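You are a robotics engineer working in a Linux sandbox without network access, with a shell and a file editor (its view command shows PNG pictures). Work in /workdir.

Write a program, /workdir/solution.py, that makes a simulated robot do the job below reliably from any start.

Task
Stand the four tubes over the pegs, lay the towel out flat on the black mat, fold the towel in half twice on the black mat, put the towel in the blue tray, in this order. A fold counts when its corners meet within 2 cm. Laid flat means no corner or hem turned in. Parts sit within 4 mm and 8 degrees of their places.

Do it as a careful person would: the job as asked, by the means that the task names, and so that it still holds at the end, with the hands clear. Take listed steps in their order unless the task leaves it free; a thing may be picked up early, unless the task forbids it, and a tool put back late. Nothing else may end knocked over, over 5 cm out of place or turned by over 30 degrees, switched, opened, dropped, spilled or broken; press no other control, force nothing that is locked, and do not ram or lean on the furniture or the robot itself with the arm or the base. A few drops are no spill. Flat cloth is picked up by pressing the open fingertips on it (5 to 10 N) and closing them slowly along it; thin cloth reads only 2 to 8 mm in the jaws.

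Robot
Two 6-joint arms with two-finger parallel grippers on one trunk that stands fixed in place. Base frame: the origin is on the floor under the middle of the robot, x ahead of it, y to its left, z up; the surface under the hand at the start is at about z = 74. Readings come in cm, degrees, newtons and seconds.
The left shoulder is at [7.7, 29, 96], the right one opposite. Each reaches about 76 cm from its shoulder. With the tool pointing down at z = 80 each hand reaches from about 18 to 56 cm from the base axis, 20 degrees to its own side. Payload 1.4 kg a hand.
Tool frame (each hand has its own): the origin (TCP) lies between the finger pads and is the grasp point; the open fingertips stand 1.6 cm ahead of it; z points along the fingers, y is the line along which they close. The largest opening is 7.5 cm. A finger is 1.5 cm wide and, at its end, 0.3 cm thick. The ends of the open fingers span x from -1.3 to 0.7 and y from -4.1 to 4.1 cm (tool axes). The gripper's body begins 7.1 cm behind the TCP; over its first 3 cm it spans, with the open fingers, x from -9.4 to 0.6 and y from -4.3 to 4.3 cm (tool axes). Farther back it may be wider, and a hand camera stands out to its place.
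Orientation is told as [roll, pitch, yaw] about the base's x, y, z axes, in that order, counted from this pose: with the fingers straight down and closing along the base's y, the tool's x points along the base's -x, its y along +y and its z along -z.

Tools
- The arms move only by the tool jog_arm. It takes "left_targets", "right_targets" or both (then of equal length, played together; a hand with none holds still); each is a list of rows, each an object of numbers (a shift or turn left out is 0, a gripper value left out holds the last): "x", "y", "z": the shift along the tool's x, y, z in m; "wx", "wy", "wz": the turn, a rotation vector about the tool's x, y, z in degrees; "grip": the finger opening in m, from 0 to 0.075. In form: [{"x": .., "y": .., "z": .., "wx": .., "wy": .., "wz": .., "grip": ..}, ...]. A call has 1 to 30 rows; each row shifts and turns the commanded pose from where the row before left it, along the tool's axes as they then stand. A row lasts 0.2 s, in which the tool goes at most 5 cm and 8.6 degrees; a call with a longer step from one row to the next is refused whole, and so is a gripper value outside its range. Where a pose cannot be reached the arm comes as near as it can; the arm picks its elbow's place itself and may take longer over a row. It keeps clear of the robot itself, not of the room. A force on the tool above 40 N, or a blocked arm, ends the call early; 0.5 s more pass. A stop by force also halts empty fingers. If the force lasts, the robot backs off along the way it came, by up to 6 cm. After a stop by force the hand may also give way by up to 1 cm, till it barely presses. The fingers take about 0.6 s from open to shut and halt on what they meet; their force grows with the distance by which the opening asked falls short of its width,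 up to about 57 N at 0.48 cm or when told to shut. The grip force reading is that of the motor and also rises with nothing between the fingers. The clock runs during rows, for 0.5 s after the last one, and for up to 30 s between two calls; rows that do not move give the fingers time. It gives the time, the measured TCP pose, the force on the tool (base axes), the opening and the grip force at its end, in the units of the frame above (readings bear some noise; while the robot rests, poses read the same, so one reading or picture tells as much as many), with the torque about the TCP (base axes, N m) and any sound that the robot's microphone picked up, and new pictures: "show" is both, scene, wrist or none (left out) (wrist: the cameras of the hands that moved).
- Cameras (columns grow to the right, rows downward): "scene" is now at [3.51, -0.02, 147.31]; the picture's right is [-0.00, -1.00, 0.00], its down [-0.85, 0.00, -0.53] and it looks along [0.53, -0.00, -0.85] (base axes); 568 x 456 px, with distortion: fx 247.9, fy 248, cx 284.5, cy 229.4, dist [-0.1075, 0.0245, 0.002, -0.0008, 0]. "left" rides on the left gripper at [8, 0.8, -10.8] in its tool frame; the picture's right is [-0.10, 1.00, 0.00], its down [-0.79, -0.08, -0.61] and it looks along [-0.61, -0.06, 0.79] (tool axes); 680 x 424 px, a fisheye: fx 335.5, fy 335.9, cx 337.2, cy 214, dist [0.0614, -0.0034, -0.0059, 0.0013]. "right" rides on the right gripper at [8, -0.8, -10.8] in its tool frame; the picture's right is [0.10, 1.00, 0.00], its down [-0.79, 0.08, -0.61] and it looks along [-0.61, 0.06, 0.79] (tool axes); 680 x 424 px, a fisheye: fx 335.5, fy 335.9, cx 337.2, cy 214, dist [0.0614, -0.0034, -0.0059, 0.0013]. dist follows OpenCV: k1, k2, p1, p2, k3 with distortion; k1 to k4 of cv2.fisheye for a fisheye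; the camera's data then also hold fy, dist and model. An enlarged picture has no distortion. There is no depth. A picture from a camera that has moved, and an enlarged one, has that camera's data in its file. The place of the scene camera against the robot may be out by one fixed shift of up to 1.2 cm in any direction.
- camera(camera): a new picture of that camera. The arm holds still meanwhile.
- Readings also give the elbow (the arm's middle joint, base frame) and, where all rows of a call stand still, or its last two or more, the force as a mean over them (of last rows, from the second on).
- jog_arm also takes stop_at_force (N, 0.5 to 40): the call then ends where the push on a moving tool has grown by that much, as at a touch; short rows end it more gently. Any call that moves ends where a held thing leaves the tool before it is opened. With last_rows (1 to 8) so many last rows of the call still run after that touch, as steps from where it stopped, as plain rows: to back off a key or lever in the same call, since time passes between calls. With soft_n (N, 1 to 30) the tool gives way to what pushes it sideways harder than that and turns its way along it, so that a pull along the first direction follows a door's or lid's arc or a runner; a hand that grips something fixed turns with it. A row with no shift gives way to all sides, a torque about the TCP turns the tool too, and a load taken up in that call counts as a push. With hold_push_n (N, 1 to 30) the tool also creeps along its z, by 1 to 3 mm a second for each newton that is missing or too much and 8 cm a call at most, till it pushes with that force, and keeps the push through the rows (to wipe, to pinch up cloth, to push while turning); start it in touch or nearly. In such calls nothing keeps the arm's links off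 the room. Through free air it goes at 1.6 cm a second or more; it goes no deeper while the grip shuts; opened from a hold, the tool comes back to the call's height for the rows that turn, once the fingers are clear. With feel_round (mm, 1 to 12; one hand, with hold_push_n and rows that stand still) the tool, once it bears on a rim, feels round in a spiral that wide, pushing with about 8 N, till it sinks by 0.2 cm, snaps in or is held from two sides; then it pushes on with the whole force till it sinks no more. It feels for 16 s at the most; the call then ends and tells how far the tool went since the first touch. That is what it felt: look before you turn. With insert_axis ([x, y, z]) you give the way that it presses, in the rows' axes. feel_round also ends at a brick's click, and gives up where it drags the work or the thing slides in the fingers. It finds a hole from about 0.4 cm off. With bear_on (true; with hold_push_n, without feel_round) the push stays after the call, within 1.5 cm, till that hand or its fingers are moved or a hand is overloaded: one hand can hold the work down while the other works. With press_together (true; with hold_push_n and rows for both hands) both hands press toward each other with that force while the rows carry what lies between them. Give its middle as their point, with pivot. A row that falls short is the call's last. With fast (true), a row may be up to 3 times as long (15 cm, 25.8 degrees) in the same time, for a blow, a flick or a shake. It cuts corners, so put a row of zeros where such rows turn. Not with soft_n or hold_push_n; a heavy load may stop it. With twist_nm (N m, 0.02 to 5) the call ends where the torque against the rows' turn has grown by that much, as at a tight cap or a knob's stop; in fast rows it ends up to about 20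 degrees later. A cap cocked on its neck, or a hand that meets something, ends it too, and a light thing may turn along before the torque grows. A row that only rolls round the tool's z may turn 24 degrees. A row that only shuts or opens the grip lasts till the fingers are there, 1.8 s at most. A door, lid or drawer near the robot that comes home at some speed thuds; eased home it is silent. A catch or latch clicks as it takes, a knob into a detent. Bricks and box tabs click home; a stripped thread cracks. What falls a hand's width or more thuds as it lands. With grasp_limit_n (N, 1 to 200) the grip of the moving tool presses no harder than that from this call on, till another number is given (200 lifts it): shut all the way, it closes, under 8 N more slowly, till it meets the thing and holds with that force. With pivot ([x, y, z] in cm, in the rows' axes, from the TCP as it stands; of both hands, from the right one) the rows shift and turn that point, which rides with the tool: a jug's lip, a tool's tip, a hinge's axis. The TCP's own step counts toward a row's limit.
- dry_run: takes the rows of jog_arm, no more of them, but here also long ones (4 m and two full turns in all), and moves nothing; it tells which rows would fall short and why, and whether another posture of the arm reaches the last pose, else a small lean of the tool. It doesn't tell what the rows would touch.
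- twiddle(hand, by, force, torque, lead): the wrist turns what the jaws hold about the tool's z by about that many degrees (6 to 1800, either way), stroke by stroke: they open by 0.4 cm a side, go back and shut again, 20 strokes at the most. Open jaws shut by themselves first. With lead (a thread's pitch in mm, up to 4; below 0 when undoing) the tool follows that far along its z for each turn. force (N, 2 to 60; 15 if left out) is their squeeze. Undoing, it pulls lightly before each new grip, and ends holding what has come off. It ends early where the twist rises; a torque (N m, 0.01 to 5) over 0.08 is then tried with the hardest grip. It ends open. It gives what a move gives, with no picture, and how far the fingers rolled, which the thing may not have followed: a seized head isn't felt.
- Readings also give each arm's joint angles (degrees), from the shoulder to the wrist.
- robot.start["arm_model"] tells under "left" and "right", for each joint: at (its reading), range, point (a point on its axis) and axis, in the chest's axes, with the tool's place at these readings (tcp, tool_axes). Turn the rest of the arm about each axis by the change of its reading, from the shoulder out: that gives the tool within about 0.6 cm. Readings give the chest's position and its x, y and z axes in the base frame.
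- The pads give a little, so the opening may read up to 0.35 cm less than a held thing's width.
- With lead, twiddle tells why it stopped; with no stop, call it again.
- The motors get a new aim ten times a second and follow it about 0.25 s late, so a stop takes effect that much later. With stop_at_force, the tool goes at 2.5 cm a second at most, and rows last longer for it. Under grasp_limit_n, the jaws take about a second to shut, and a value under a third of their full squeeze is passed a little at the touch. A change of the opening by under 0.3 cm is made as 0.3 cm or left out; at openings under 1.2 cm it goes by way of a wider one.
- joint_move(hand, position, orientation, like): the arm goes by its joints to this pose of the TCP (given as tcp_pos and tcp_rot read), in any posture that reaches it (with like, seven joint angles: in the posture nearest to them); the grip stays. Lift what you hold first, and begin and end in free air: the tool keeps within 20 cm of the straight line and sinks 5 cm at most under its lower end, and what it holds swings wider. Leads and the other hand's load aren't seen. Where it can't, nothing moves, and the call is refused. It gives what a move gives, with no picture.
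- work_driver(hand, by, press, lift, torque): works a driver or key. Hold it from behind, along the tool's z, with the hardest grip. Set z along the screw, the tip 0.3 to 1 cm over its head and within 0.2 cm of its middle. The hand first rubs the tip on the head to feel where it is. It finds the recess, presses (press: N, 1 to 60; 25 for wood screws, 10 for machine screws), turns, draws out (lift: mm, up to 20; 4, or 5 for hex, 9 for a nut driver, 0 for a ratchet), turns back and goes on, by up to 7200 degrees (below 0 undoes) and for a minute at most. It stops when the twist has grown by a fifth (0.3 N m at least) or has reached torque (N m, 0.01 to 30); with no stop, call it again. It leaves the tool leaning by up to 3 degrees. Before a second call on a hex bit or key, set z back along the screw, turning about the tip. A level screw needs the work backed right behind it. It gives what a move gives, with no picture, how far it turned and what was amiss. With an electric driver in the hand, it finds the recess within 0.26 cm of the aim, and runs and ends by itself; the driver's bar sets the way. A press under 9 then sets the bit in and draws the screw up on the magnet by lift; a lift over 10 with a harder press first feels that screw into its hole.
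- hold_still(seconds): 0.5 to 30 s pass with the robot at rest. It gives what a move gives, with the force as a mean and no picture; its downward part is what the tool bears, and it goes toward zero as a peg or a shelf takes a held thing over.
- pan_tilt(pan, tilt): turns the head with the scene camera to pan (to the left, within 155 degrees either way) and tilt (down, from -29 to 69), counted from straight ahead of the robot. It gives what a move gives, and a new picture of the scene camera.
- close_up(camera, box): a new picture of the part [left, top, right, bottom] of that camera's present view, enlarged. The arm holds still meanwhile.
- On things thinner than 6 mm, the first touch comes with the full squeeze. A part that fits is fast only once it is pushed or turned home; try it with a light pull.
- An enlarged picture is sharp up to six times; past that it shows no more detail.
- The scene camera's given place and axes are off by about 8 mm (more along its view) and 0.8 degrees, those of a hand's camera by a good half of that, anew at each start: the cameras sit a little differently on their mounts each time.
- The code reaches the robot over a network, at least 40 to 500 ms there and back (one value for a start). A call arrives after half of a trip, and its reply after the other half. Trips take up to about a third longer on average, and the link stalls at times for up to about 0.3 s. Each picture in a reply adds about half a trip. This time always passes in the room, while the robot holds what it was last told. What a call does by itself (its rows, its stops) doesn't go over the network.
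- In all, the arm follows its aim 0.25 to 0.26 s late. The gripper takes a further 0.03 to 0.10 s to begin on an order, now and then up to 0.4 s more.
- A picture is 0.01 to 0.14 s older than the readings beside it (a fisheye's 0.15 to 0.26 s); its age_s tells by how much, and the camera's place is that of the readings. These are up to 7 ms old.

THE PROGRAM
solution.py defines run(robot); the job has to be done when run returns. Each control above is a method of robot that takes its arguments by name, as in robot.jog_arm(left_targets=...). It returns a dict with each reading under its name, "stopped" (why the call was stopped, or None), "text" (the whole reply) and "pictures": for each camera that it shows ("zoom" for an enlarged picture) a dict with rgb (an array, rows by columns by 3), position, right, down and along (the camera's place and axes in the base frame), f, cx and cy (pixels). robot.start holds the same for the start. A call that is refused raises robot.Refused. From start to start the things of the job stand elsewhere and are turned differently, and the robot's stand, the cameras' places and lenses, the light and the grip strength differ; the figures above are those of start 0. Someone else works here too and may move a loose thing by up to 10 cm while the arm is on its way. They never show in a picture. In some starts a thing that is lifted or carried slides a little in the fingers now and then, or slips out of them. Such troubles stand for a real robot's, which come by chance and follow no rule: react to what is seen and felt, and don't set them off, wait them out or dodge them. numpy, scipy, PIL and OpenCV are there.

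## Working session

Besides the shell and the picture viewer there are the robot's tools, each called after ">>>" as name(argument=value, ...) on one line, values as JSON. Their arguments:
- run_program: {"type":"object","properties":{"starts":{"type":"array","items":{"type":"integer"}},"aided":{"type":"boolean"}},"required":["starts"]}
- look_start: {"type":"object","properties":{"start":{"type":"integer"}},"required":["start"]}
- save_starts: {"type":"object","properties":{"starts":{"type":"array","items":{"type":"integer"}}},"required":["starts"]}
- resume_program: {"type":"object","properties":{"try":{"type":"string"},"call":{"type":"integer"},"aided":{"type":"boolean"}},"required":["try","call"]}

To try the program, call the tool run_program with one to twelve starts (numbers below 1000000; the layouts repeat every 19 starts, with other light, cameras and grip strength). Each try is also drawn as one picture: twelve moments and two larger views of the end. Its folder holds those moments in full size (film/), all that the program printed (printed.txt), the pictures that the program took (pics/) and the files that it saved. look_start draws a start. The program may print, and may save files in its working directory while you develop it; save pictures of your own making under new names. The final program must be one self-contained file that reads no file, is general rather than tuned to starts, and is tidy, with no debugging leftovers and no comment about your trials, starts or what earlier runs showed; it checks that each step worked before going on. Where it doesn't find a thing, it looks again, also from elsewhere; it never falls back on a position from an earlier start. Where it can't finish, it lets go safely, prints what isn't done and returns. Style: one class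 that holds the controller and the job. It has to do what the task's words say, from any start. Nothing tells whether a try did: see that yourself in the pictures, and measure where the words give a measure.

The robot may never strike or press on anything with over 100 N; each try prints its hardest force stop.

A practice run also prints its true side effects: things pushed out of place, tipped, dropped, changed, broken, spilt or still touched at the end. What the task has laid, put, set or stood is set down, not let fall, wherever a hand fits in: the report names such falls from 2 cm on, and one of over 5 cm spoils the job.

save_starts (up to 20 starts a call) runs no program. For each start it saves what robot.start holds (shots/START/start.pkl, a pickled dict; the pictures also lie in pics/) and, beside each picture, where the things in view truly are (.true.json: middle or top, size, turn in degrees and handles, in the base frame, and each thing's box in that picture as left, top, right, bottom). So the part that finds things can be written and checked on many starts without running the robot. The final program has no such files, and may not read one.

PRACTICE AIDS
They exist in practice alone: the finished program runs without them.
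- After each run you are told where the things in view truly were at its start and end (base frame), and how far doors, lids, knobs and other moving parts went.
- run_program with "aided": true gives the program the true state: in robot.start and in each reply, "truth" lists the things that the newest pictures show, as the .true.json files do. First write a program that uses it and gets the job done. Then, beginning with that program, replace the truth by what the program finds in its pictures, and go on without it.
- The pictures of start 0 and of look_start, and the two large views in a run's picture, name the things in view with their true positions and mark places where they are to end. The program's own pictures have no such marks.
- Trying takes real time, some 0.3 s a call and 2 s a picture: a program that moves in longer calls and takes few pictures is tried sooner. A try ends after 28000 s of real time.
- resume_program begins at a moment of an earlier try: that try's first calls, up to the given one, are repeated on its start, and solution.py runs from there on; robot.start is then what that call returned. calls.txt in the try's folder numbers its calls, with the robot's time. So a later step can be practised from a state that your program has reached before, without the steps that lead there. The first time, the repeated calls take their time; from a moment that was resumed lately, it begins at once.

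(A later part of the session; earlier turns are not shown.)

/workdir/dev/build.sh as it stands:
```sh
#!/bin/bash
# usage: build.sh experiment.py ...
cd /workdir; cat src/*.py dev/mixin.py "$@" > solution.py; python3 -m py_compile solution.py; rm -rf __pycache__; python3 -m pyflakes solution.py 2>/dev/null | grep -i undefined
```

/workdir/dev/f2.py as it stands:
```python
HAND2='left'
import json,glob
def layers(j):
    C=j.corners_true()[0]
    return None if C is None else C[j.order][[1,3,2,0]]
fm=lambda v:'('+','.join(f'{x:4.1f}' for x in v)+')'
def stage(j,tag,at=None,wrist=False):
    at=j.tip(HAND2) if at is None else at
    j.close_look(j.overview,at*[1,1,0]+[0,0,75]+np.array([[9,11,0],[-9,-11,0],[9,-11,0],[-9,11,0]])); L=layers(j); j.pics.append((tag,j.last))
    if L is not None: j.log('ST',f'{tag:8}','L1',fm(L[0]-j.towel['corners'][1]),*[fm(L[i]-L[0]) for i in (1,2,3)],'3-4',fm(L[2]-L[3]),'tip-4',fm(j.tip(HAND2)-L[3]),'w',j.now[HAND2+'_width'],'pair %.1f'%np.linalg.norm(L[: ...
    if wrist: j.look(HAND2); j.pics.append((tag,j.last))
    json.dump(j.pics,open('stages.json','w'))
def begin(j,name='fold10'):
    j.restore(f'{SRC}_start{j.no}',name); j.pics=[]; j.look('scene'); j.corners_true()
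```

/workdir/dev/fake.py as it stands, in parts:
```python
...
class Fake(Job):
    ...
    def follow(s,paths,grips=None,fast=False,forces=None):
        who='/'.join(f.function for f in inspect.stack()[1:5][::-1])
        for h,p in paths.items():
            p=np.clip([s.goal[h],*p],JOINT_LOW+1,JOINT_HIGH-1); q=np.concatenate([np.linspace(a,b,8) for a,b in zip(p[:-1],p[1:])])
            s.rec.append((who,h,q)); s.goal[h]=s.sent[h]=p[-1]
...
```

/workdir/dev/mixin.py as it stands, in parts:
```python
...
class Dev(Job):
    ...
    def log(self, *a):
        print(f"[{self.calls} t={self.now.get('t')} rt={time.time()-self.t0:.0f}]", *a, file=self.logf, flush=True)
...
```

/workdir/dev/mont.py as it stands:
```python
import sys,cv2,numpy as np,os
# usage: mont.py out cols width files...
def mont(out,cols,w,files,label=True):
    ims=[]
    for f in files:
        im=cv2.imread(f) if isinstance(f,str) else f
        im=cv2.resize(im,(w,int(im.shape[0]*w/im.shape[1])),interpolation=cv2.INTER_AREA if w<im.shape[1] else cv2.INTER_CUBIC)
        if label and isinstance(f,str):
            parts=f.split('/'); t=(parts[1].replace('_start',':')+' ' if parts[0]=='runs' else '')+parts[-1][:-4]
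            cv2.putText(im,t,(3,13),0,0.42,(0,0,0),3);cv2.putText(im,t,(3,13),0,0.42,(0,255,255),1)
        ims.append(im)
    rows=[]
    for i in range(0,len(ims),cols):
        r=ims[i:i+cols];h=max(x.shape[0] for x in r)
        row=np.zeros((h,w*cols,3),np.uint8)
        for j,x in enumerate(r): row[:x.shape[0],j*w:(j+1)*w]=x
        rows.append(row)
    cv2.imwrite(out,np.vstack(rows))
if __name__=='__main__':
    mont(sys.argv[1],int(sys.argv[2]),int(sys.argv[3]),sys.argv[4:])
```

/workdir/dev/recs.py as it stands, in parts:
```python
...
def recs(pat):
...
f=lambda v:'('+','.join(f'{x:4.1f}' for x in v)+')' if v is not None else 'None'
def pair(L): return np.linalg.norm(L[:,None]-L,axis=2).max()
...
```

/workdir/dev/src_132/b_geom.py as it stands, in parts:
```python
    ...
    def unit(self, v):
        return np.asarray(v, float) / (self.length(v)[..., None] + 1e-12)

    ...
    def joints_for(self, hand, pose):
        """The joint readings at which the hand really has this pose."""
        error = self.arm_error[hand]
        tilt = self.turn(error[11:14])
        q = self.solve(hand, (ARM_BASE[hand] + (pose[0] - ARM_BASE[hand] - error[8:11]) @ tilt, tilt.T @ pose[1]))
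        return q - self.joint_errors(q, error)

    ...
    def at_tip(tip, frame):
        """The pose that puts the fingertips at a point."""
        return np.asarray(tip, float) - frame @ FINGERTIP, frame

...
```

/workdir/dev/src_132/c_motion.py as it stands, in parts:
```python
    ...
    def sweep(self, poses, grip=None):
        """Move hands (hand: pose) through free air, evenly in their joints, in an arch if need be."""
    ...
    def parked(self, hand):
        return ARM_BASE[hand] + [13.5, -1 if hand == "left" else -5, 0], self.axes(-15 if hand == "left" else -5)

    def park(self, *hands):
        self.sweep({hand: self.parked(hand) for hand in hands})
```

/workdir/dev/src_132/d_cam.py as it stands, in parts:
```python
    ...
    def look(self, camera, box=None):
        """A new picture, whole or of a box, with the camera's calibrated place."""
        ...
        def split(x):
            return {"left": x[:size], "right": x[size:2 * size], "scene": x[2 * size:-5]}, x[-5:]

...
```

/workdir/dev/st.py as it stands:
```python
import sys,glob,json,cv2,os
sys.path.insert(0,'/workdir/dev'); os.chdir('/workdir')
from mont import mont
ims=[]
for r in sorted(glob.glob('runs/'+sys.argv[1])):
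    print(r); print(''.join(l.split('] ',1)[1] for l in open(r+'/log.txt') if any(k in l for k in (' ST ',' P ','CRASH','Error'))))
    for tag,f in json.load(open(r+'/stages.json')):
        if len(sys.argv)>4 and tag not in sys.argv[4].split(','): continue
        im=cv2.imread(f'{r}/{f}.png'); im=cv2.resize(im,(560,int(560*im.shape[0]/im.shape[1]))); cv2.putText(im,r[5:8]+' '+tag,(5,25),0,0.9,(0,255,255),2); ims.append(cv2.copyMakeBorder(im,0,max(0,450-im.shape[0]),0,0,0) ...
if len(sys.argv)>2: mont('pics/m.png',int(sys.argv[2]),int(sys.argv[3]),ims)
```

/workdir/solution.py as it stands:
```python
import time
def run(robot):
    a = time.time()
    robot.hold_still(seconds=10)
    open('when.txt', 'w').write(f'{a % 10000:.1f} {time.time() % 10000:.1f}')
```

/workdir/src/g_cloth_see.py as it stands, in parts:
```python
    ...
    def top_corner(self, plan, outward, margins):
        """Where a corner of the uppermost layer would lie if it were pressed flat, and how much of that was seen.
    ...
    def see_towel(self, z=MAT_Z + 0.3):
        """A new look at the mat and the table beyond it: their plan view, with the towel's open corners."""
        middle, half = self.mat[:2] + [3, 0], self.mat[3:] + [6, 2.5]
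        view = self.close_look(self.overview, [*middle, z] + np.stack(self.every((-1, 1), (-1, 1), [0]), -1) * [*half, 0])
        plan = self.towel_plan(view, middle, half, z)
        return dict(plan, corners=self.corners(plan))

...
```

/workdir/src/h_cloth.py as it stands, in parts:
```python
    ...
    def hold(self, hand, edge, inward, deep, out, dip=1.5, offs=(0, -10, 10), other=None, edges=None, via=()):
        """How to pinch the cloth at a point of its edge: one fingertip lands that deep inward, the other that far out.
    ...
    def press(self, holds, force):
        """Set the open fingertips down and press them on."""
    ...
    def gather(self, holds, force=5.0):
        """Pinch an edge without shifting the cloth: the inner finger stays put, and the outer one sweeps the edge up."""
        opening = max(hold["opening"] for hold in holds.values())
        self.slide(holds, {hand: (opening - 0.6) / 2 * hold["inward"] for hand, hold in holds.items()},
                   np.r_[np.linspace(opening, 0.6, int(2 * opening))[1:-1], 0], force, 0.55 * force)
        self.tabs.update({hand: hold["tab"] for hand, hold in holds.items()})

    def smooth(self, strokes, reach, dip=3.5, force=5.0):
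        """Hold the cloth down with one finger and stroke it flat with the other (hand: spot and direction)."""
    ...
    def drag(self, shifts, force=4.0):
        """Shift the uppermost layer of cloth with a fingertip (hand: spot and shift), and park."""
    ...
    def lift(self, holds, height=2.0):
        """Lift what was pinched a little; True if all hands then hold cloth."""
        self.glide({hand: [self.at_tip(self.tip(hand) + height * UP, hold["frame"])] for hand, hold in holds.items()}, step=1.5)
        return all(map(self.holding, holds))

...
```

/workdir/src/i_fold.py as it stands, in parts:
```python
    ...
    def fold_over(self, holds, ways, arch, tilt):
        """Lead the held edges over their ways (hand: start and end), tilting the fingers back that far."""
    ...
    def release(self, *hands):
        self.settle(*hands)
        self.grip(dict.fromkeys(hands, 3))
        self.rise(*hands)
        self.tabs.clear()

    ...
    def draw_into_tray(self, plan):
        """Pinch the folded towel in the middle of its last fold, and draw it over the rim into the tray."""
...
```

View /workdir/pics/m.png

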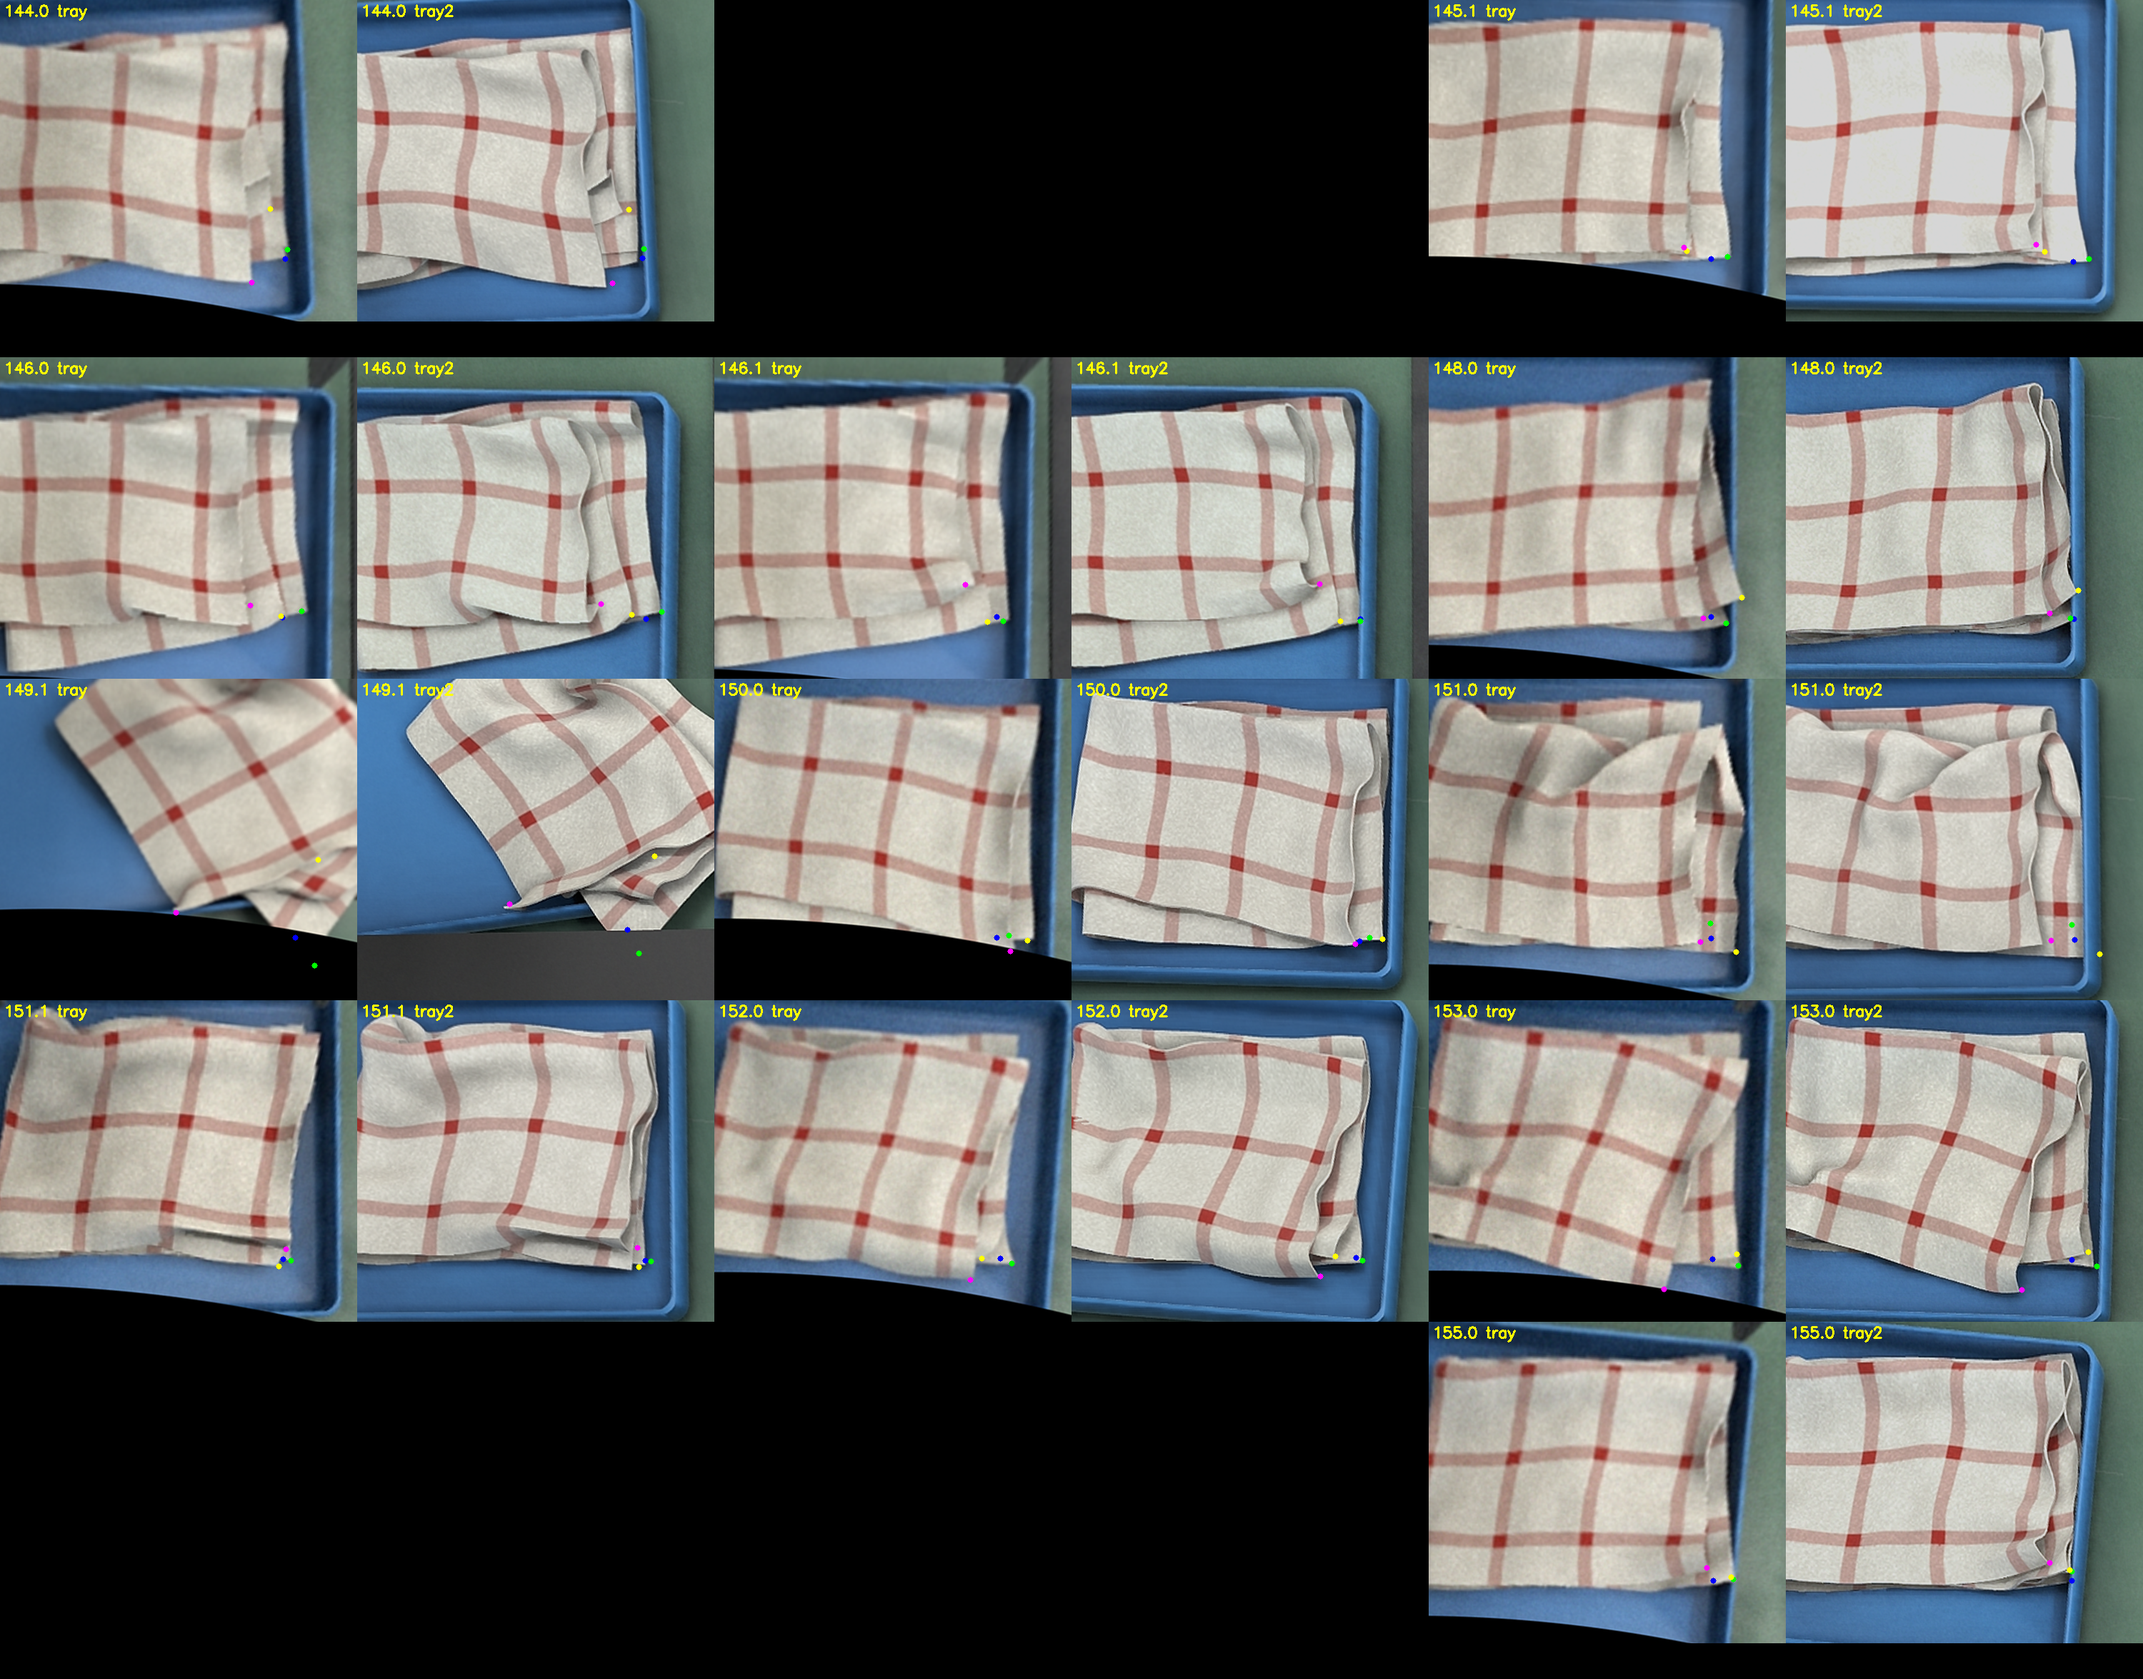

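```bash
cd /workdir; for r in $(ls runs | cut -c1-3 | sort -u | tail -40); do n=$(cat runs/${r}_*/log.txt 2>/dev/null | grep -c '"tag": "tray"'); [ "$n" -gt 0 ] && echo $r $n $(grep -h -o 'hold = self.hold("left", points.*' runs/${r}_*/solution.py | sort -u) ; done; python3 - <<'E'
import sys; sys.path.insert(0,'dev')
from recs import *
for pat in ('11*','12*','13*','141*'):
  for n,d in recs(pat):
    if 'fold2' not in d: continue
    a=d['fold2']; lines=open(a['run']+'/log.txt').read().split('\n'); w=[l for l in lines if 'PINCH' in l and int(l[1:].split()[0])>a['call']]
    if not w: continue
    w=w[0].split(' w ')[1].split()[0]
    if 'tray' not in d or d['tray']['L'] is None: print(a['run'][-12:-9],n,a['P'].get('deep'),'w',w,'miss'); continue
    L=d['tray']['L']; A=a['L']
    print(a['run'][-12:-9],f"{n:5}",a['P'].get('deep'),'w',w,'|',*[f(L[i]-L[0]-A[i]+A[0]) for i in (1,2,3)],f'| {pair(A):.1f}->{pair(L):.1f} |')
E
```

```text
109 16
132 11 hold = self.hold("left", points[points[:, 1].argmax()], -LEFT, 1.6, 0.6, 5, offs=[0], via=over(RIM_WAY))
141 12 hold = self.hold("left", points[points[:, 1].argmax()], -LEFT, 1.6, 0.6, 5, offs=[0], via=over(RIM_WAY))
130 121.0 None w 0.25 miss
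130 122.0 None w 0.86 miss
130 122.1 None w 0.3 miss
130 124.0 None w 0.25 miss
130 124.1 None w 0.2 miss
130 125.0 None w 0.23 miss
130 128.0 None w 0.29 miss
130 129.0 None w 0.24 miss
130 130.0 None w 0.31 miss
132 132.0 None w 0.24 miss
132 132.1 None w 0.19 | ( 0.3, 0.1, 0.9) ( 0.0, 0.1, 0.1) (-0.4, 0.7,-0.2) | 1.6->1.6 |
132 133.0 None w 0.42 | (-0.4, 0.3, 0.1) (-0.2, 0.2, 0.1) (-0.2,-0.1,-0.0) | 1.4->1.0 |
132 134.0 None w 0.2 | ( 0.6, 0.5, 0.0) ( 0.5, 0.7, 0.2) (-1.6, 3.0, 0.2) | 3.1->4.2 |
132 135.0 None w 0.4 miss
132 136.0 None w 0.21 | ( 0.0, 0.0, 0.0) ( 1.0,-0.4,-0.3) ( 0.0, 0.1,-0.1) | 6.9->7.5 |
132 136.1 None w 0.23 | (-0.1,-0.1,-0.0) (-0.1,-0.1, 0.2) (-0.2,-0.2,-0.0) | 1.9->1.9 |
132 139.0 None w 0.19 | ( 0.0,-0.1,-0.1) (-0.0, 0.0,-0.1) ( 0.4,-0.1, 0.3) | 2.4->2.3 |
132 140.0 None w 0.07 | ( 0.3, 0.3, 1.0) ( 0.1,-0.2,-0.8) ( 1.6,-0.5, 0.3) | 2.7->2.2 |
132 141.0 None w 0.69 miss
132 141.1 None w 0.18 | ( 0.6,-0.1, 2.2) ( 0.4,-1.2, 0.1) ( 0.2,-0.8,-0.1) | 3.2->2.5 |
132 142.0 None w 0.18 | ( 0.3,-0.0,-0.1) ( 0.5,-0.5, 0.0) ( 0.1,-0.2, 0.3) | 2.5->2.5 |
132 143.0 None w 0.23 | ( 0.2,-0.5,-0.2) ( 0.8,-0.3,-0.1) ( 1.0,-0.6, 0.0) | 3.4->3.1 |
132 143.1 None w 0.23 | ( 1.1,-0.4, 2.0) ( 1.1,-1.2, 0.3) ( 0.4,-0.5, 0.3) | 2.5->2.9 |
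141 144.0 None w 0.19 | (-0.0, 0.1, 0.1) ( 0.3, 0.6, 0.0) (-0.9, 1.3,-0.6) | 2.9->4.2 |
141 144.1 None w 0.02 miss
141 145.1 None w 0.44 | (-0.0, 0.1, 0.1) (-0.2, 0.8, 0.1) (-0.2, 0.6, 0.0) | 2.5->2.9 |
141 146.0 None w 0.35 | (-0.0, 0.1, 0.1) ( 0.1, 1.0,-0.1) (-1.4, 1.8, 0.2) | 2.3->3.2 |
141 146.1 None w 0.35 | ( 0.0, 0.2, 0.0) (-0.1, 1.0, 0.2) ( 0.2, 1.3,-0.1) | 2.1->3.0 |
141 148.0 None w 0.17 | ( 0.2, 0.1, 1.1) ( 0.0, 0.3, 1.4) (-0.3,-0.6, 0.5) | 2.8->2.4 |
141 149.1 None w 0.16 | (-1.1, 0.4, 0.1) (-0.3,-3.3,-0.4) ( 1.7, 5.1,-1.5) | 5.6->8.1 |
141 150.0 None w 0.22 | (-0.2, 0.0, 0.0) (-0.1, 0.2, 0.3) (-0.6, 0.3, 0.4) | 1.7->1.7 |
141 151.0 None w 0.21 | ( 0.1,-0.1, 0.0) ( 0.2,-0.4, 0.0) ( 0.2,-0.5, 0.4) | 2.5->2.6 |
141 151.1 None w 0.42 | (-0.1, 0.2, 0.0) (-0.1, 0.3, 0.0) (-0.4,-0.3, 0.1) | 1.4->1.1 |
141 152.0 None w 0.32 | (-0.3, 0.5, 0.4) (-0.4, 1.3, 0.1) (-1.1, 2.0, 0.0) | 1.0->2.5 |
141 153.0 None w 0.18 | (-0.1,-0.1, 0.1) ( 0.0, 0.0, 0.0) (-1.8, 2.1,-0.6) | 2.2->4.4 |
141 153.1 None w 0.04 miss
141 154.1 None w 0.0 miss
141 155.0 None w 0.16 | ( 0.0, 0.5, 1.5) ( 0.3, 0.4, 1.4) (-0.4, 0.3, 0.6) | 1.9->1.7 |
```

```bash
cd /workdir; for f in i_fold h_cloth; do diff dev/src_132/$f.py src/$f.py; done; diff <(sed -n '/def draw_into_tray/,/return middle, along/p' runs/132_start133/solution.py) <(sed -n '/def draw_into_tray/,/return middle, along/p' runs/141_start144/solution.py); python3 - <<'E'
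import sys; sys.path.insert(0,'dev')
from recs import *
for pat in ('109*',):
  for n,d in recs(pat):
    if 'fold2' not in d: continue
    a=d['fold2']; lines=open(a['run']+'/log.txt').read().split('\n'); w=[l for l in lines if 'PINCH' in l and int(l[1:].split()[0])>a['call']]
    if not w: continue
    w=w[0].split(' w ')[1].split()[0]
    if 'tray' not in d or d['tray']['L'] is None: print(a['run'][-12:-9],n,a['P'].get('deep'),'w',w,'miss'); continue
    L=d['tray']['L']; A=a['L']
    print(a['run'][-12:-9],f"{n:5}",a['P'].get('deep'),'w',w,'|',*[f(L[i]-L[0]-A[i]+A[0]) for i in (1,2,3)],f'| {pair(A):.1f}->{pair(L):.1f} |')
E
```

```text
26c26
<         holds = {hand: self.hold(hand, corner + self.P["inset"] * SIDE[hand] * along, toward, 2.7, 0.9, offs=[0]) for hand, corner in zip(HANDS, far)}
---
>         holds = {hand: self.hold(hand, corner + 1.5 * SIDE[hand] * along, toward, 2.7, 0.9, offs=[0]) for hand, corner in zip(HANDS, far)}
66c66
<         """Fold the left end onto the right one, given the near corners of both."""
---
>         """Fold the left end onto the right one, given the near corners of both, and stroke it flat."""
68c68,69
<         holds = {"left": self.hold("left", left + self.P["a"] * np.cross(UP, along), along, 3.5, 0.8, 3, offs=[0])}
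---
>         away = np.cross(UP, along)
>         holds = {"left": self.hold("left", left + 6.4 * away, along, 3.5, 0.8, 3, offs=[0])}
74,75c75,76
<         end = right + (start - left) - ((start - left) @ along + self.P["extra"]) * along - 0.15 * AHEAD
<         self.fold_over(holds, {"left": (start, end)}, PEEL, self.P["tilt2"])
---
>         end = right + (start - left) @ away * away - self.P["extra"] * along - 0.15 * AHEAD
>         self.fold_over(holds, {"left": (start, end)}, PEEL, 0)
77,79c78,82
<         self.smooth({"left": (end - 4.3 * along + 0.4 * UP, along)}, 7.4, 5, 7)
<         self.pat({"left": (end + self.P["extra"] * along, along)})
<         self.pat({"left": (right + 1.0 * np.cross(UP, along), along)})
---
>         self.stage("release")
>         self.smooth({"left": (right + 6.4 * away - 5.5 * along + 0.4 * UP, along)}, 7.4, 4, 7)
>         self.stage("mid")
>         out = self.unit(2 * along - away)
>         self.smooth({"left": (right - 4.8 * out + 0.5 * UP, out)}, 6.0, 3.5, 5)
82,95d84
< 
<     def true_second(self, towel):
<         """Shift the corner of the uppermost layer till it is seen where it belongs; gives the plan view, if that works."""
<         target = towel["corners"][1] + [0.2, -0.1, 0]
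<         for tries in range(3):
<             plan = self.see_towel(MAT_Z + 0.7)
<             tip, seen = self.top_corner(plan, SIDES[[0, 3]], towel["margins"][[0, 2]])
<             off = tip - target
<             self.mark(f"fold2{tries or ''}", T=tip, seen=seen, off=off, area=plan["area"])
<             if not (self.length(off) < 3 and seen > 0.5):
<                 return None
<             if self.length(off) < 0.5 or tries == 2:
<                 return plan
<             self.drag({"left": (tip + [2.5, 2.5, 0.6], -off / 0.7)})
197,199c197,198
<         """Where the middle of the spread towel's near edge belongs: on the mat, and in good reach."""
<         return np.array([np.clip(44.5, self.mat[0] - 2.4, self.mat[0] + 2.9) - TOWEL[1] / 2,
<                          np.clip(2, self.mat[1] - 1, self.mat[1] + 2), MAT_Z])
---
>         """Where the middle of the spread towel belongs: on the mat, and in good reach."""
>         return np.array([np.clip(43.5, self.mat[0] - 3.6, self.mat[0] + 3.5), np.clip(2, self.mat[1] - 1, self.mat[1] + 2), MAT_Z])
216c215
<         near, depth, yaw = self.home() + 2.2 * AHEAD, TOWEL[1], 0
---
>         near, depth, yaw = self.home() + (2.2 - TOWEL[1] / 2 - self.drift) * AHEAD, TOWEL[1], 0
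337a337,338
>                 if towel and passes and not misses:
>                     self.drift = np.clip(self.drift + 0.5 * (towel["corners"][:, 0].mean() - self.home()[0]), -1.5, 1.5)
/10 57.0  2.0 w 0.25 | (-0.2,-0.0,-0.1) (-0.4, 0.4, 0.0) (-0.5, 0.8, 0.1) | 1.9->2.3 |
/10 57.1  1.6 w 0.2 | ( 0.1, 0.2,-0.3) ( 0.8,-0.2, 0.0) ( 0.6, 1.2,-0.1) | 3.4->2.9 |
/10 58.0  2.6 w 0.3 | ( 0.0, 0.4, 0.0) (-0.4, 1.8, 0.5) (-0.9, 2.6, 0.1) | 3.3->2.4 |
/10 59.0  1.6 w 0.32 | (-0.3, 0.3,-0.2) (-0.3, 0.2,-0.9) (-0.3,-0.2, 0.0) | 4.2->3.8 |
/10 60.0  2.0 w 0.3 | ( 0.7, 1.3, 0.0) ( 0.9, 0.0, 0.0) ( 0.9, 0.5, 0.2) | 6.0->6.8 |
/10 61.0  2.6 w 0.21 | (-0.1,-0.1, 0.0) (-0.7, 0.2, 1.4) (-0.1, 0.6, 0.0) | 4.0->3.6 |
/10 62.0  1.6 w 0.57 | ( 1.0,-1.2,-0.4) (-20.5,-30.8,-21.3) (-21.2,-30.4,-20.8) | 30.7->26.0 |
/10 62.1 2.6 w 0.27 miss
/10 63.1  1.6 w 0.32 | ( 0.1, 0.1, 0.1) (-0.2, 0.3, 0.0) (-0.2, 0.2,-0.1) | 2.8->2.8 |
/10 63.2  2.6 w 0.33 | (-0.2, 0.5, 0.0) ( 0.4, 0.9,-0.7) ( 0.6, 1.1,-0.6) | 2.8->2.8 |
/10 64.0  2.6 w 0.29 | ( 0.3, 0.4, 0.0) (-0.9, 1.6, 0.2) (-0.5, 1.3,-0.2) | 6.1->5.7 |
/10 65.0  1.6 w 0.2 | ( 0.4,-0.2, 0.0) ( 1.8,-0.8, 1.3) ( 1.2,-0.2, 0.0) | 18.9->19.7 |
/10 66.0  2.0 w 0.24 | (-4.4, 4.5,-0.4) (-5.1, 9.6, 0.0) (-5.1,-2.6, 0.0) | 27.4->37.2 |
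/10 67.0  2.6 w 0.24 | (-0.1, 0.8, 0.6) (-0.1, 1.4, 0.2) ( 0.4, 1.9,-0.7) | 3.0->4.4 |
/10 67.1  2.0 w 0.24 | ( 0.0, 0.4, 0.3) ( 0.2, 0.7, 0.6) ( 0.0, 1.1, 0.0) | 2.9->3.0 |
/10 68.0  1.6 w 0.23 | ( 0.1,-0.1, 0.0) ( 1.2, 1.3, 3.5) ( 0.3, 0.5, 0.1) | 4.9->5.2 |
/10 68.1  2.6 w 0.18 | ( 0.3, 0.3,-0.6) ( 0.6,-0.0, 0.4) (-0.1,-0.7,-2.2) | 19.1->18.6 |
```

```bash
cd /workdir; grep -h SAVED runs/141_start144/log.txt; cat > dev/e50.py <<'E'
SRC=141; HAND2='left'
def main(j):
    begin(j); self=j; left,right=j.towel['corners'][:2]; at=right+[5,6,0]
    along = self.unit(right - left); away=np.cross(UP, along); stage(j,'before',left+[3,-3,0])
    holds = {"left": self.hold("left", left + 6.4 * away, along, 3.5, 0.8, 3, offs=[0])}
    self.gather(holds); stage(j,'gather',wrist=True)
    start = np.r_[self.tip("left")[:2], MAT_Z]
    self.lift(holds, 0.8)
    end = right + (start - left) @ away * away - 3.4 * along - 0.15 * AHEAD
    for k in range(6):
        self.fold_over(holds, {"left": (start, end)}, PEEL[k:k+1], 0); stage(j,f'peel{k}')
    self.release("left"); self.park('left'); stage(j,'release',at)
E
dev/build.sh dev/f2.py dev/e50.py
```

```text
[57 t=81.8 rt=95] SAVED cal
[166 t=237.4 rt=275] SAVED tubes
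[368 t=636.0 rt=1037] SAVED flat0
[423 t=715.5 rt=1140] SAVED fold10
[480 t=798.0 rt=1265] SAVED fold20
[507 t=838.6 rt=1336] SAVED tray0
[715 t=1199.7 rt=1869] SAVED flat1
[758 t=1261.3 rt=1963] SAVED fold11
[812 t=1340.9 rt=2089] SAVED fold21
```

>>> resume_program(try="141_start144", call=423, aided=true)

```text
start 144: the program ran to its end; ended at 760 s after 37 calls; force stops 0; side effects: none; picture: runs/144_start144/film.png
truly, at the start (base frame, cm): peg drainer middle [44.4, -34.3, 76.5], turned -172.0 degrees; rinsed tube middle [33.6, -28.2, 77.3], turned -97.0 degrees; rinsed tube middle [27.6, -39.0, 77.3], turned -36.0 degrees; rinsed tube middle [33.7, -36.3, 77.3], turned -105.0 degrees; rinsed tube middle [26.9, -31.0, 77.3], turned -162.0 degrees; towel middle [49.2, 32.5, 75.9], its own corners [[45.1, 38.2, 77.2], [43.3, 24.1, 74.5], [56.6, 23.2, 74.5], [57.0, 40.3, 74.8]], 30% lying open; black mat top [38.0, -1.5, 74.3], turned -90.0 degrees; tray top [28.0, 34.3, 74.4], turned -87.0 degrees; blue tray middle [28.0, 34.3, 75.1], turned -87.0 degrees; low tub middle [49.6, 32.3, 76.0], turned -93.0 degrees
truly, at the end (base frame, cm): peg drainer middle [44.3, -34.4, 76.5], turned -172.0 degrees; rinsed tube middle [47.0, -31.0, 78.7], turned -164.0 degrees; rinsed tube middle [41.9, -37.9, 78.7], turned 24.0 degrees; rinsed tube middle [47.9, -36.9, 78.7], turned -104.0 degrees; rinsed tube middle [40.9, -31.9, 78.7], turned -82.0 degrees; towel middle [35.8, -8.4, 74.9], its own corners [[30.3, -15.7, 77.3], [29.3, -15.9, 74.7], [29.9, -16.4, 74.8], [30.3, -16.5, 74.7]], 26% lying open; black mat top [38.0, -1.5, 74.3], turned -90.0 degrees; tray top [28.0, 34.3, 74.4], turned -87.0 degrees; blue tray middle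 [28.0, 34.3, 75.1], turned -87.0 degrees; low tub middle [49.5, 32.5, 76.0], turned -93.0 degrees
```

```bash
cd /workdir; python3 dev/st.py '144_*' 4 560
```

```text
runs/144_start144
ST before   L1 ( 0.0, 0.0, 0.7) ( 0.4, 0.6, 0.1) ( 0.7,32.5, 0.8) ( 1.1,33.6,-0.3) 3-4 (-0.4,-1.1, 1.1) tip-4 (-12.8,11.0,20.1) w 0.53 pair 33.6
ST gather   L1 ( 0.0, 0.0, 0.7) ( 0.4, 0.6, 0.1) ( 1.6,32.3, 1.2) ( 2.1,33.4,-0.1) 3-4 (-0.5,-1.1, 1.3) tip-4 ( 5.4,-3.3,-0.5) w 0.34 pair 33.5
ST peel0    L1 ( 0.0, 0.0, 0.7) ( 0.4, 0.6, 0.1) ( 1.4,30.7, 3.2) ( 2.8,32.1, 2.6) 3-4 (-1.4,-1.4, 0.6) tip-4 ( 4.5,-3.9,-1.3) w 0.34 pair 32.3
ST peel1    L1 ( 0.0, 0.0, 0.7) ( 0.4, 0.6, 0.1) ( 1.0,26.7, 5.2) ( 4.3,29.9, 3.5) 3-4 (-3.3,-3.2, 1.7) tip-4 ( 3.0,-4.3,-1.0) w 0.34 pair 30.4
ST peel2    L1 ( 0.0, 0.0, 0.7) ( 0.4, 0.6, 0.1) ( 0.7,19.9, 5.2) ( 2.7,25.0, 3.8) 3-4 (-2.0,-5.1, 1.4) tip-4 ( 4.4,-3.8,-0.7) w 0.34 pair 25.4
ST peel3    L1 ( 0.0, 0.0, 0.6) ( 0.4, 0.4, 0.2) ( 1.4, 5.4, 4.1) ( 1.8,12.0, 3.4) 3-4 (-0.4,-6.6, 0.7) tip-4 ( 4.8,-3.5,-0.4) w 0.34 pair 12.6
ST peel4    L1 ( 0.0, 0.0, 0.6) ( 0.6,-0.6, 0.0) ( 1.0, 1.7, 0.0) ( 1.1, 7.6, 0.7) 3-4 (-0.1,-5.9,-0.7) tip-4 ( 5.2,-3.0,-0.1) w 0.34 pair 8.2
ST peel5    L1 ( 0.0, 0.0, 0.6) ( 0.6,-0.6, 0.1) ( 1.6,-0.5, 0.8) ( 1.6, 6.1, 0.4) 3-4 ( 0.0,-6.6, 0.4) tip-4 ( 4.9,-3.1, 0.7) w 0.34 pair 6.8
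ST release  L1 ( 0.0,-0.1, 0.4) ( 0.6,-0.5, 0.1) ( 1.0,-0.6, 0.0) ( 1.0, 0.2, 2.6) 3-4 ( 0.0,-0.8,-2.6) tip-4 (-12.5,44.7,17.2) w 3.02 pair 2.8
```

View /workdir/pics/m.png

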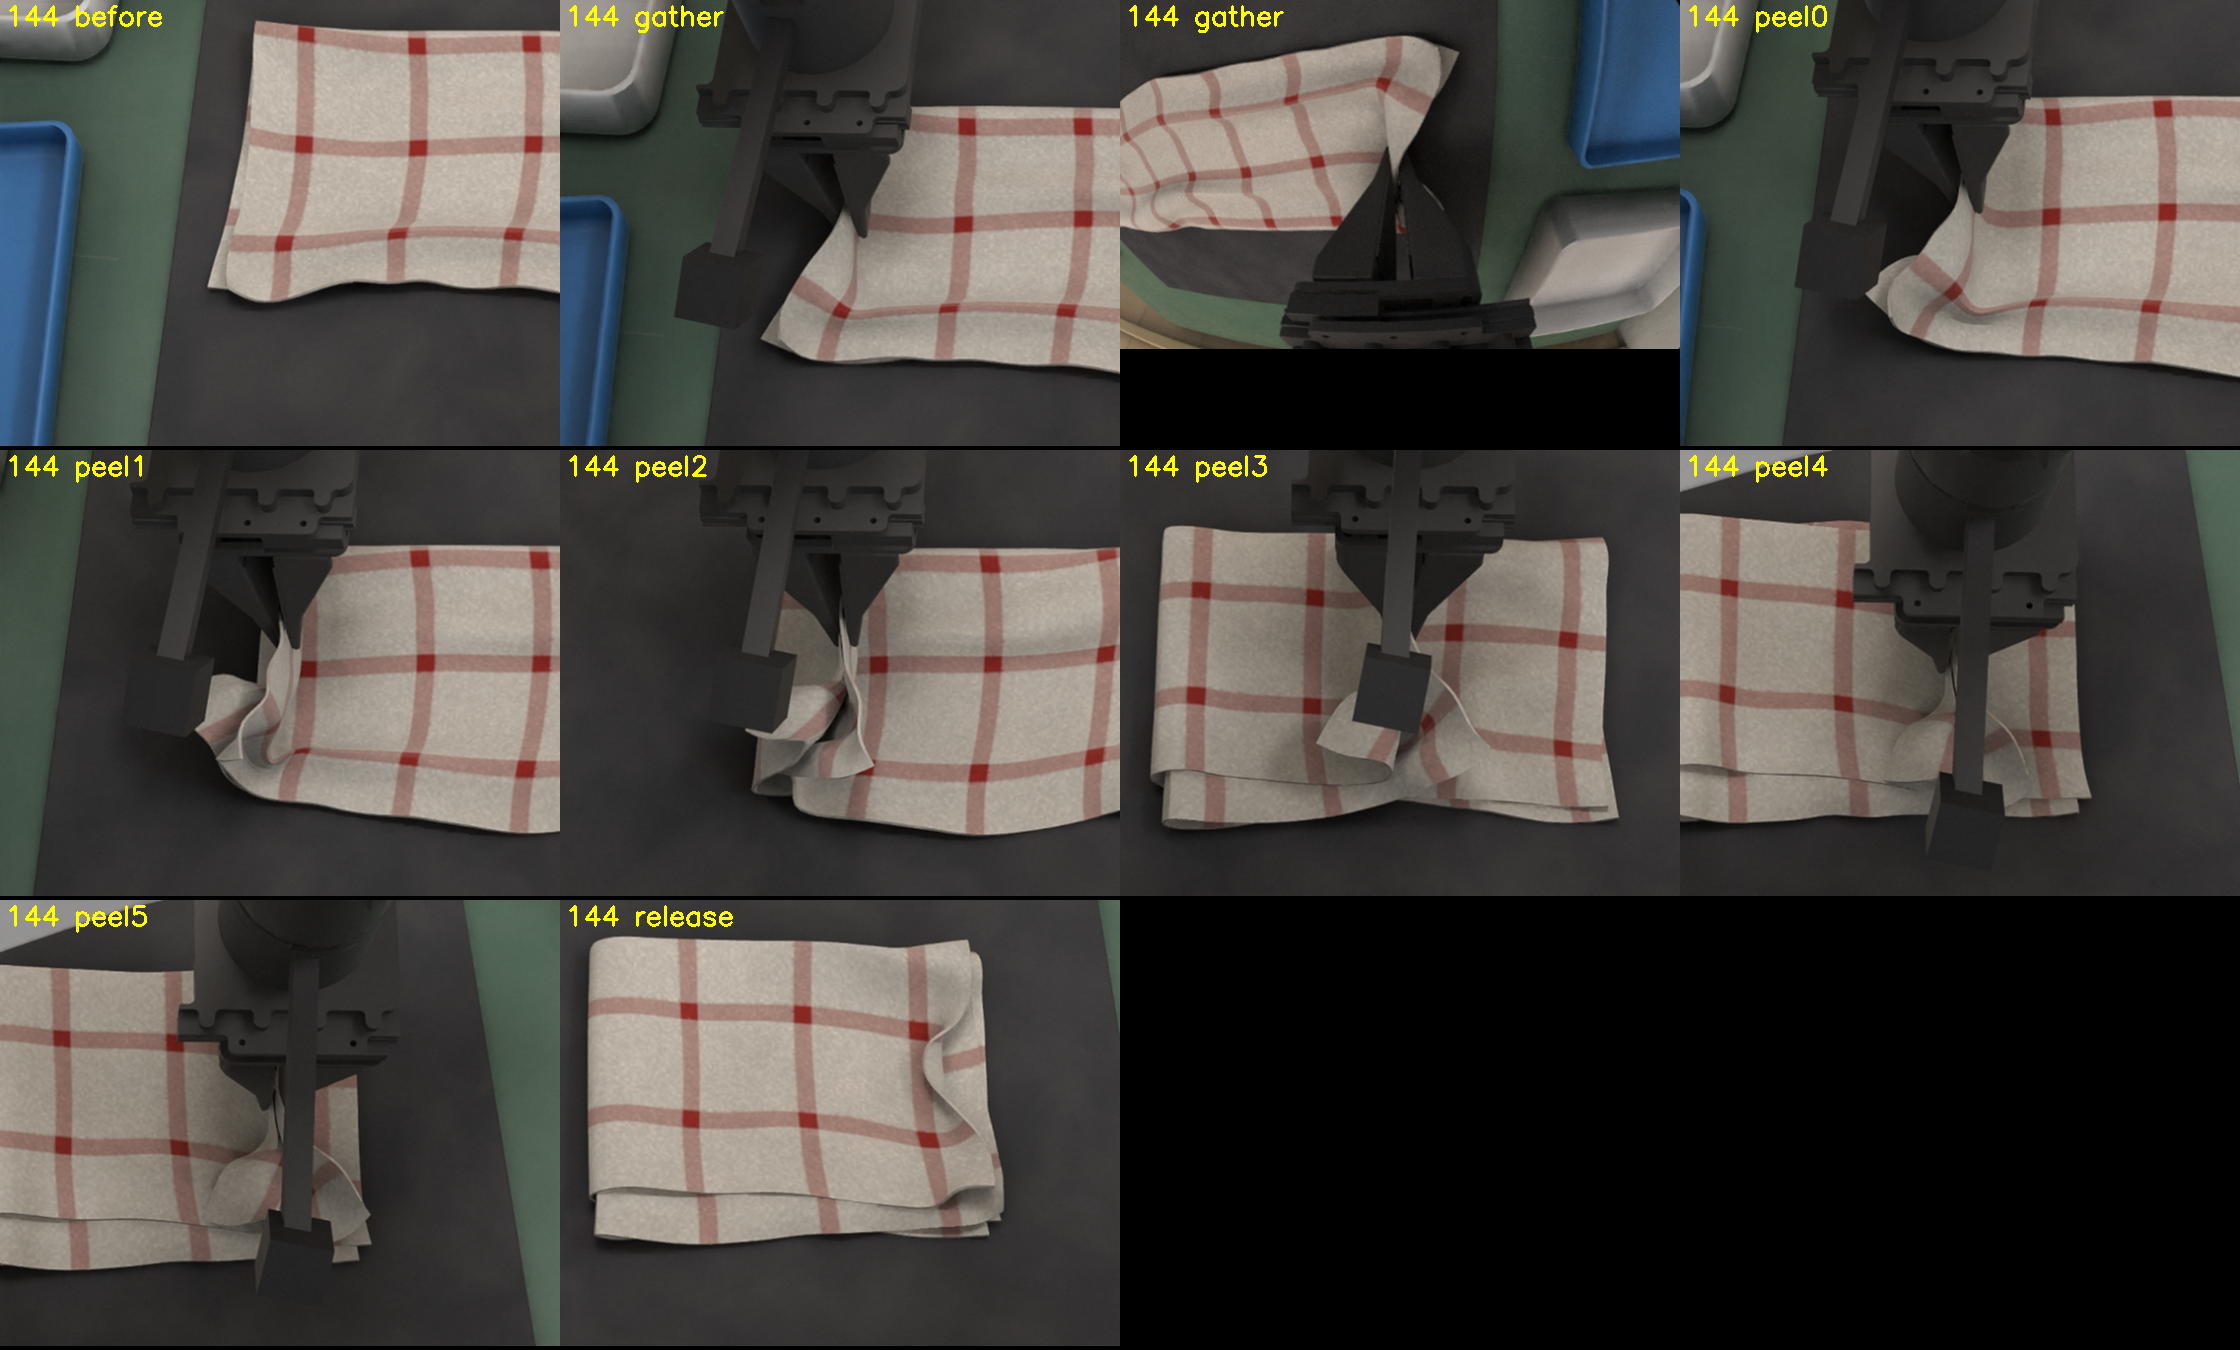

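```bash
cd /workdir; cat > dev/e51.py <<'E'
SRC=141; HAND2='left'
def slide(self, holds, ways, openings, force, push):
        self.press(holds, force); H=holds['left']; B=np.c_[self.unit(ways['left']*[1,1,0]),np.cross(UP,self.unit(ways['left']*[1,1,0])),UP]; t0=H['tip']; tr=[(self.tip('left')-t0)@B]
        along = {hand: self.unit(way * [1, 1, 0]) for hand, way in ways.items()}
        tips = {hand: hold["tip"] + (self.tip(hand) - hold["tip"]) @ along[hand] * along[hand] for hand, hold in holds.items()}
        pushes = dict.fromkeys(holds, push)
        for opening in openings:
            tips = {hand: tip + ways[hand] / len(openings) for hand, tip in tips.items()}
            paths = {hand: [self.joints_for(hand, self.at_tip(tips[hand], hold["frame"]))] for hand, hold in holds.items()}
            forces = {hand: pushes[hand] * along[hand] - force * UP for hand in holds}
            try:
                self.follow(paths, dict.fromkeys(holds, opening), forces=forces)
            except Blocked:
                self.follow(paths, dict.fromkeys(holds, opening), forces=forces)
            for hand in holds:
                pushes[hand] = np.clip(pushes[hand] + 3 * (tips[hand] - self.tip(hand)) @ along[hand], -force, 2 * force)
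            tr.append((self.tip('left')-tips['left'])@B)
        a=self.tip('left')
        self.follow({hand: [self.joints_for(hand, self.at_tip(self.tip(hand), hold["frame"]))] for hand, hold in holds.items()})
        self.log('P slide',*map(fm,tr),'relax',fm((self.tip('left')-a)@B),round(pushes['left'],1))
Dev.slide=slide
HIGH=((0.07, 0.08, 0), (0.17, 0.12, 0.1), (0.33, 0.14, 0.4), (0.85, 0.14, 1), (1.0, 0.12, 1), (1, 0, 1))
def fold2(self,way,extra=3.4,side=0.15):
    left,right=self.towel['corners'][:2]; along = self.unit(right - left); away=np.cross(UP, along)
    holds = {"left": self.hold("left", left + 6.4 * away, along, 3.5, 0.8, 3, offs=[0])}
    self.gather(holds); start = np.r_[self.tip("left")[:2], MAT_Z]; self.lift(holds, 0.8)
    end = right + (start - left) @ away * away - extra * along - side * AHEAD
    self.fold_over(holds, {"left": (start, end)}, way, 0)
    self.release("left"); self.park('left'); stage(self,'release',right+[5,6,0]); return right,along,away
def est(j,target):
    plan=j.see_towel(MAT_Z+0.7); tip,seen=j.top_corner(plan,SIDES[[0,3]],j.towel['margins'][[0,2]]); j.log('P est',fm(tip-target),seen,'true',fm(layers(j)[3]-target)); return tip,plan
def main(j):
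    begin(j); self=j; right,along,away=fold2(j,HIGH); at=right+[5,6,0]; est(j,right)
    self.smooth({"left": (right + 6.4 * away - 5.5 * along + 0.4 * UP, along)}, 7.4, 4, 7); self.park('left'); stage(j,'mid',at); est(j,right)
    out = self.unit(2 * along - away)
    self.smooth({"left": (right - 4.8 * out + 0.5 * UP, out)}, 6.0, 3.5, 5); self.park('left'); stage(j,'corner',at); tip,plan=est(j,right)
    for s in ([0,-1.2,0],[1,0,0]):
        self.drag({'left':(tip+[2.5,2.5,0.6],np.array(s,float))}); stage(j,'drag',at); tip,plan=est(j,right)
    tray=j.draw_into_tray(plan); j.look('left'); j.sweep({'left':(j.parked('left')[0]+[0,4,10],j.parked('left')[1])}); stage(j,'tray',tray[0])
    for s in ([0,-1.2,0],[-1,0,0]):
        self.drag({'left':(layers(j)[3]*[1,1,0]+[2.5,3,MAT_Z+0.7],np.array(s,float))}); j.sweep({'left':(j.parked('left')[0]+[0,4,10],j.parked('left')[1])}); stage(j,'drag',tray[0])
E
dev/build.sh dev/f2.py dev/e51.py
```

```text
(no output)
```

>>> resume_program(try="141_start144", call=423, aided=true)

```text
start 144: the program ran to its end; ended at 871 s after 112 calls; force stops 0; side effects: none; picture: runs/145_start144/film.png
truly, at the start (base frame, cm): peg drainer middle [44.4, -34.3, 76.5], turned -172.0 degrees; rinsed tube middle [33.6, -28.2, 77.3], turned -97.0 degrees; rinsed tube middle [27.6, -39.0, 77.3], turned -36.0 degrees; rinsed tube middle [33.7, -36.3, 77.3], turned -105.0 degrees; rinsed tube middle [26.9, -31.0, 77.3], turned -162.0 degrees; towel middle [49.2, 32.5, 75.9], its own corners [[45.1, 38.2, 77.2], [43.3, 24.1, 74.5], [56.6, 23.2, 74.5], [57.0, 40.3, 74.8]], 30% lying open; black mat top [38.0, -1.5, 74.3], turned -90.0 degrees; tray top [28.0, 34.3, 74.4], turned -87.0 degrees; blue tray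 middle [28.0, 34.3, 75.1], turned -87.0 degrees; low tub middle [49.6, 32.3, 76.0], turned -93.0 degrees
truly, at the end (base frame, cm): peg drainer middle [44.3, -34.4, 76.5], turned -172.0 degrees; rinsed tube middle [47.0, -31.0, 78.7], turned -164.0 degrees; rinsed tube middle [41.9, -37.9, 78.7], turned 24.0 degrees; rinsed tube middle [47.9, -36.9, 78.7], turned -104.0 degrees; rinsed tube middle [40.9, -31.9, 78.7], turned -82.0 degrees; towel middle [35.7, -8.3, 74.8], its own corners [[29.4, -16.1, 75.6], [29.3, -15.9, 74.6], [29.8, -16.2, 74.6], [29.8, -16.8, 74.5]], 27% lying open; black mat top [38.0, -1.5, 74.3], turned -90.0 degrees; tray top [28.0, 34.3, 74.4], turned -87.0 degrees; blue tray middle [28.0, 34.3, 75.1], turned -87.0 degrees; low tub middle [49.5, 32.5, 76.0], turned -93.0 degrees
CRASH TypeError("'NoneType' object is not subscriptable")
```

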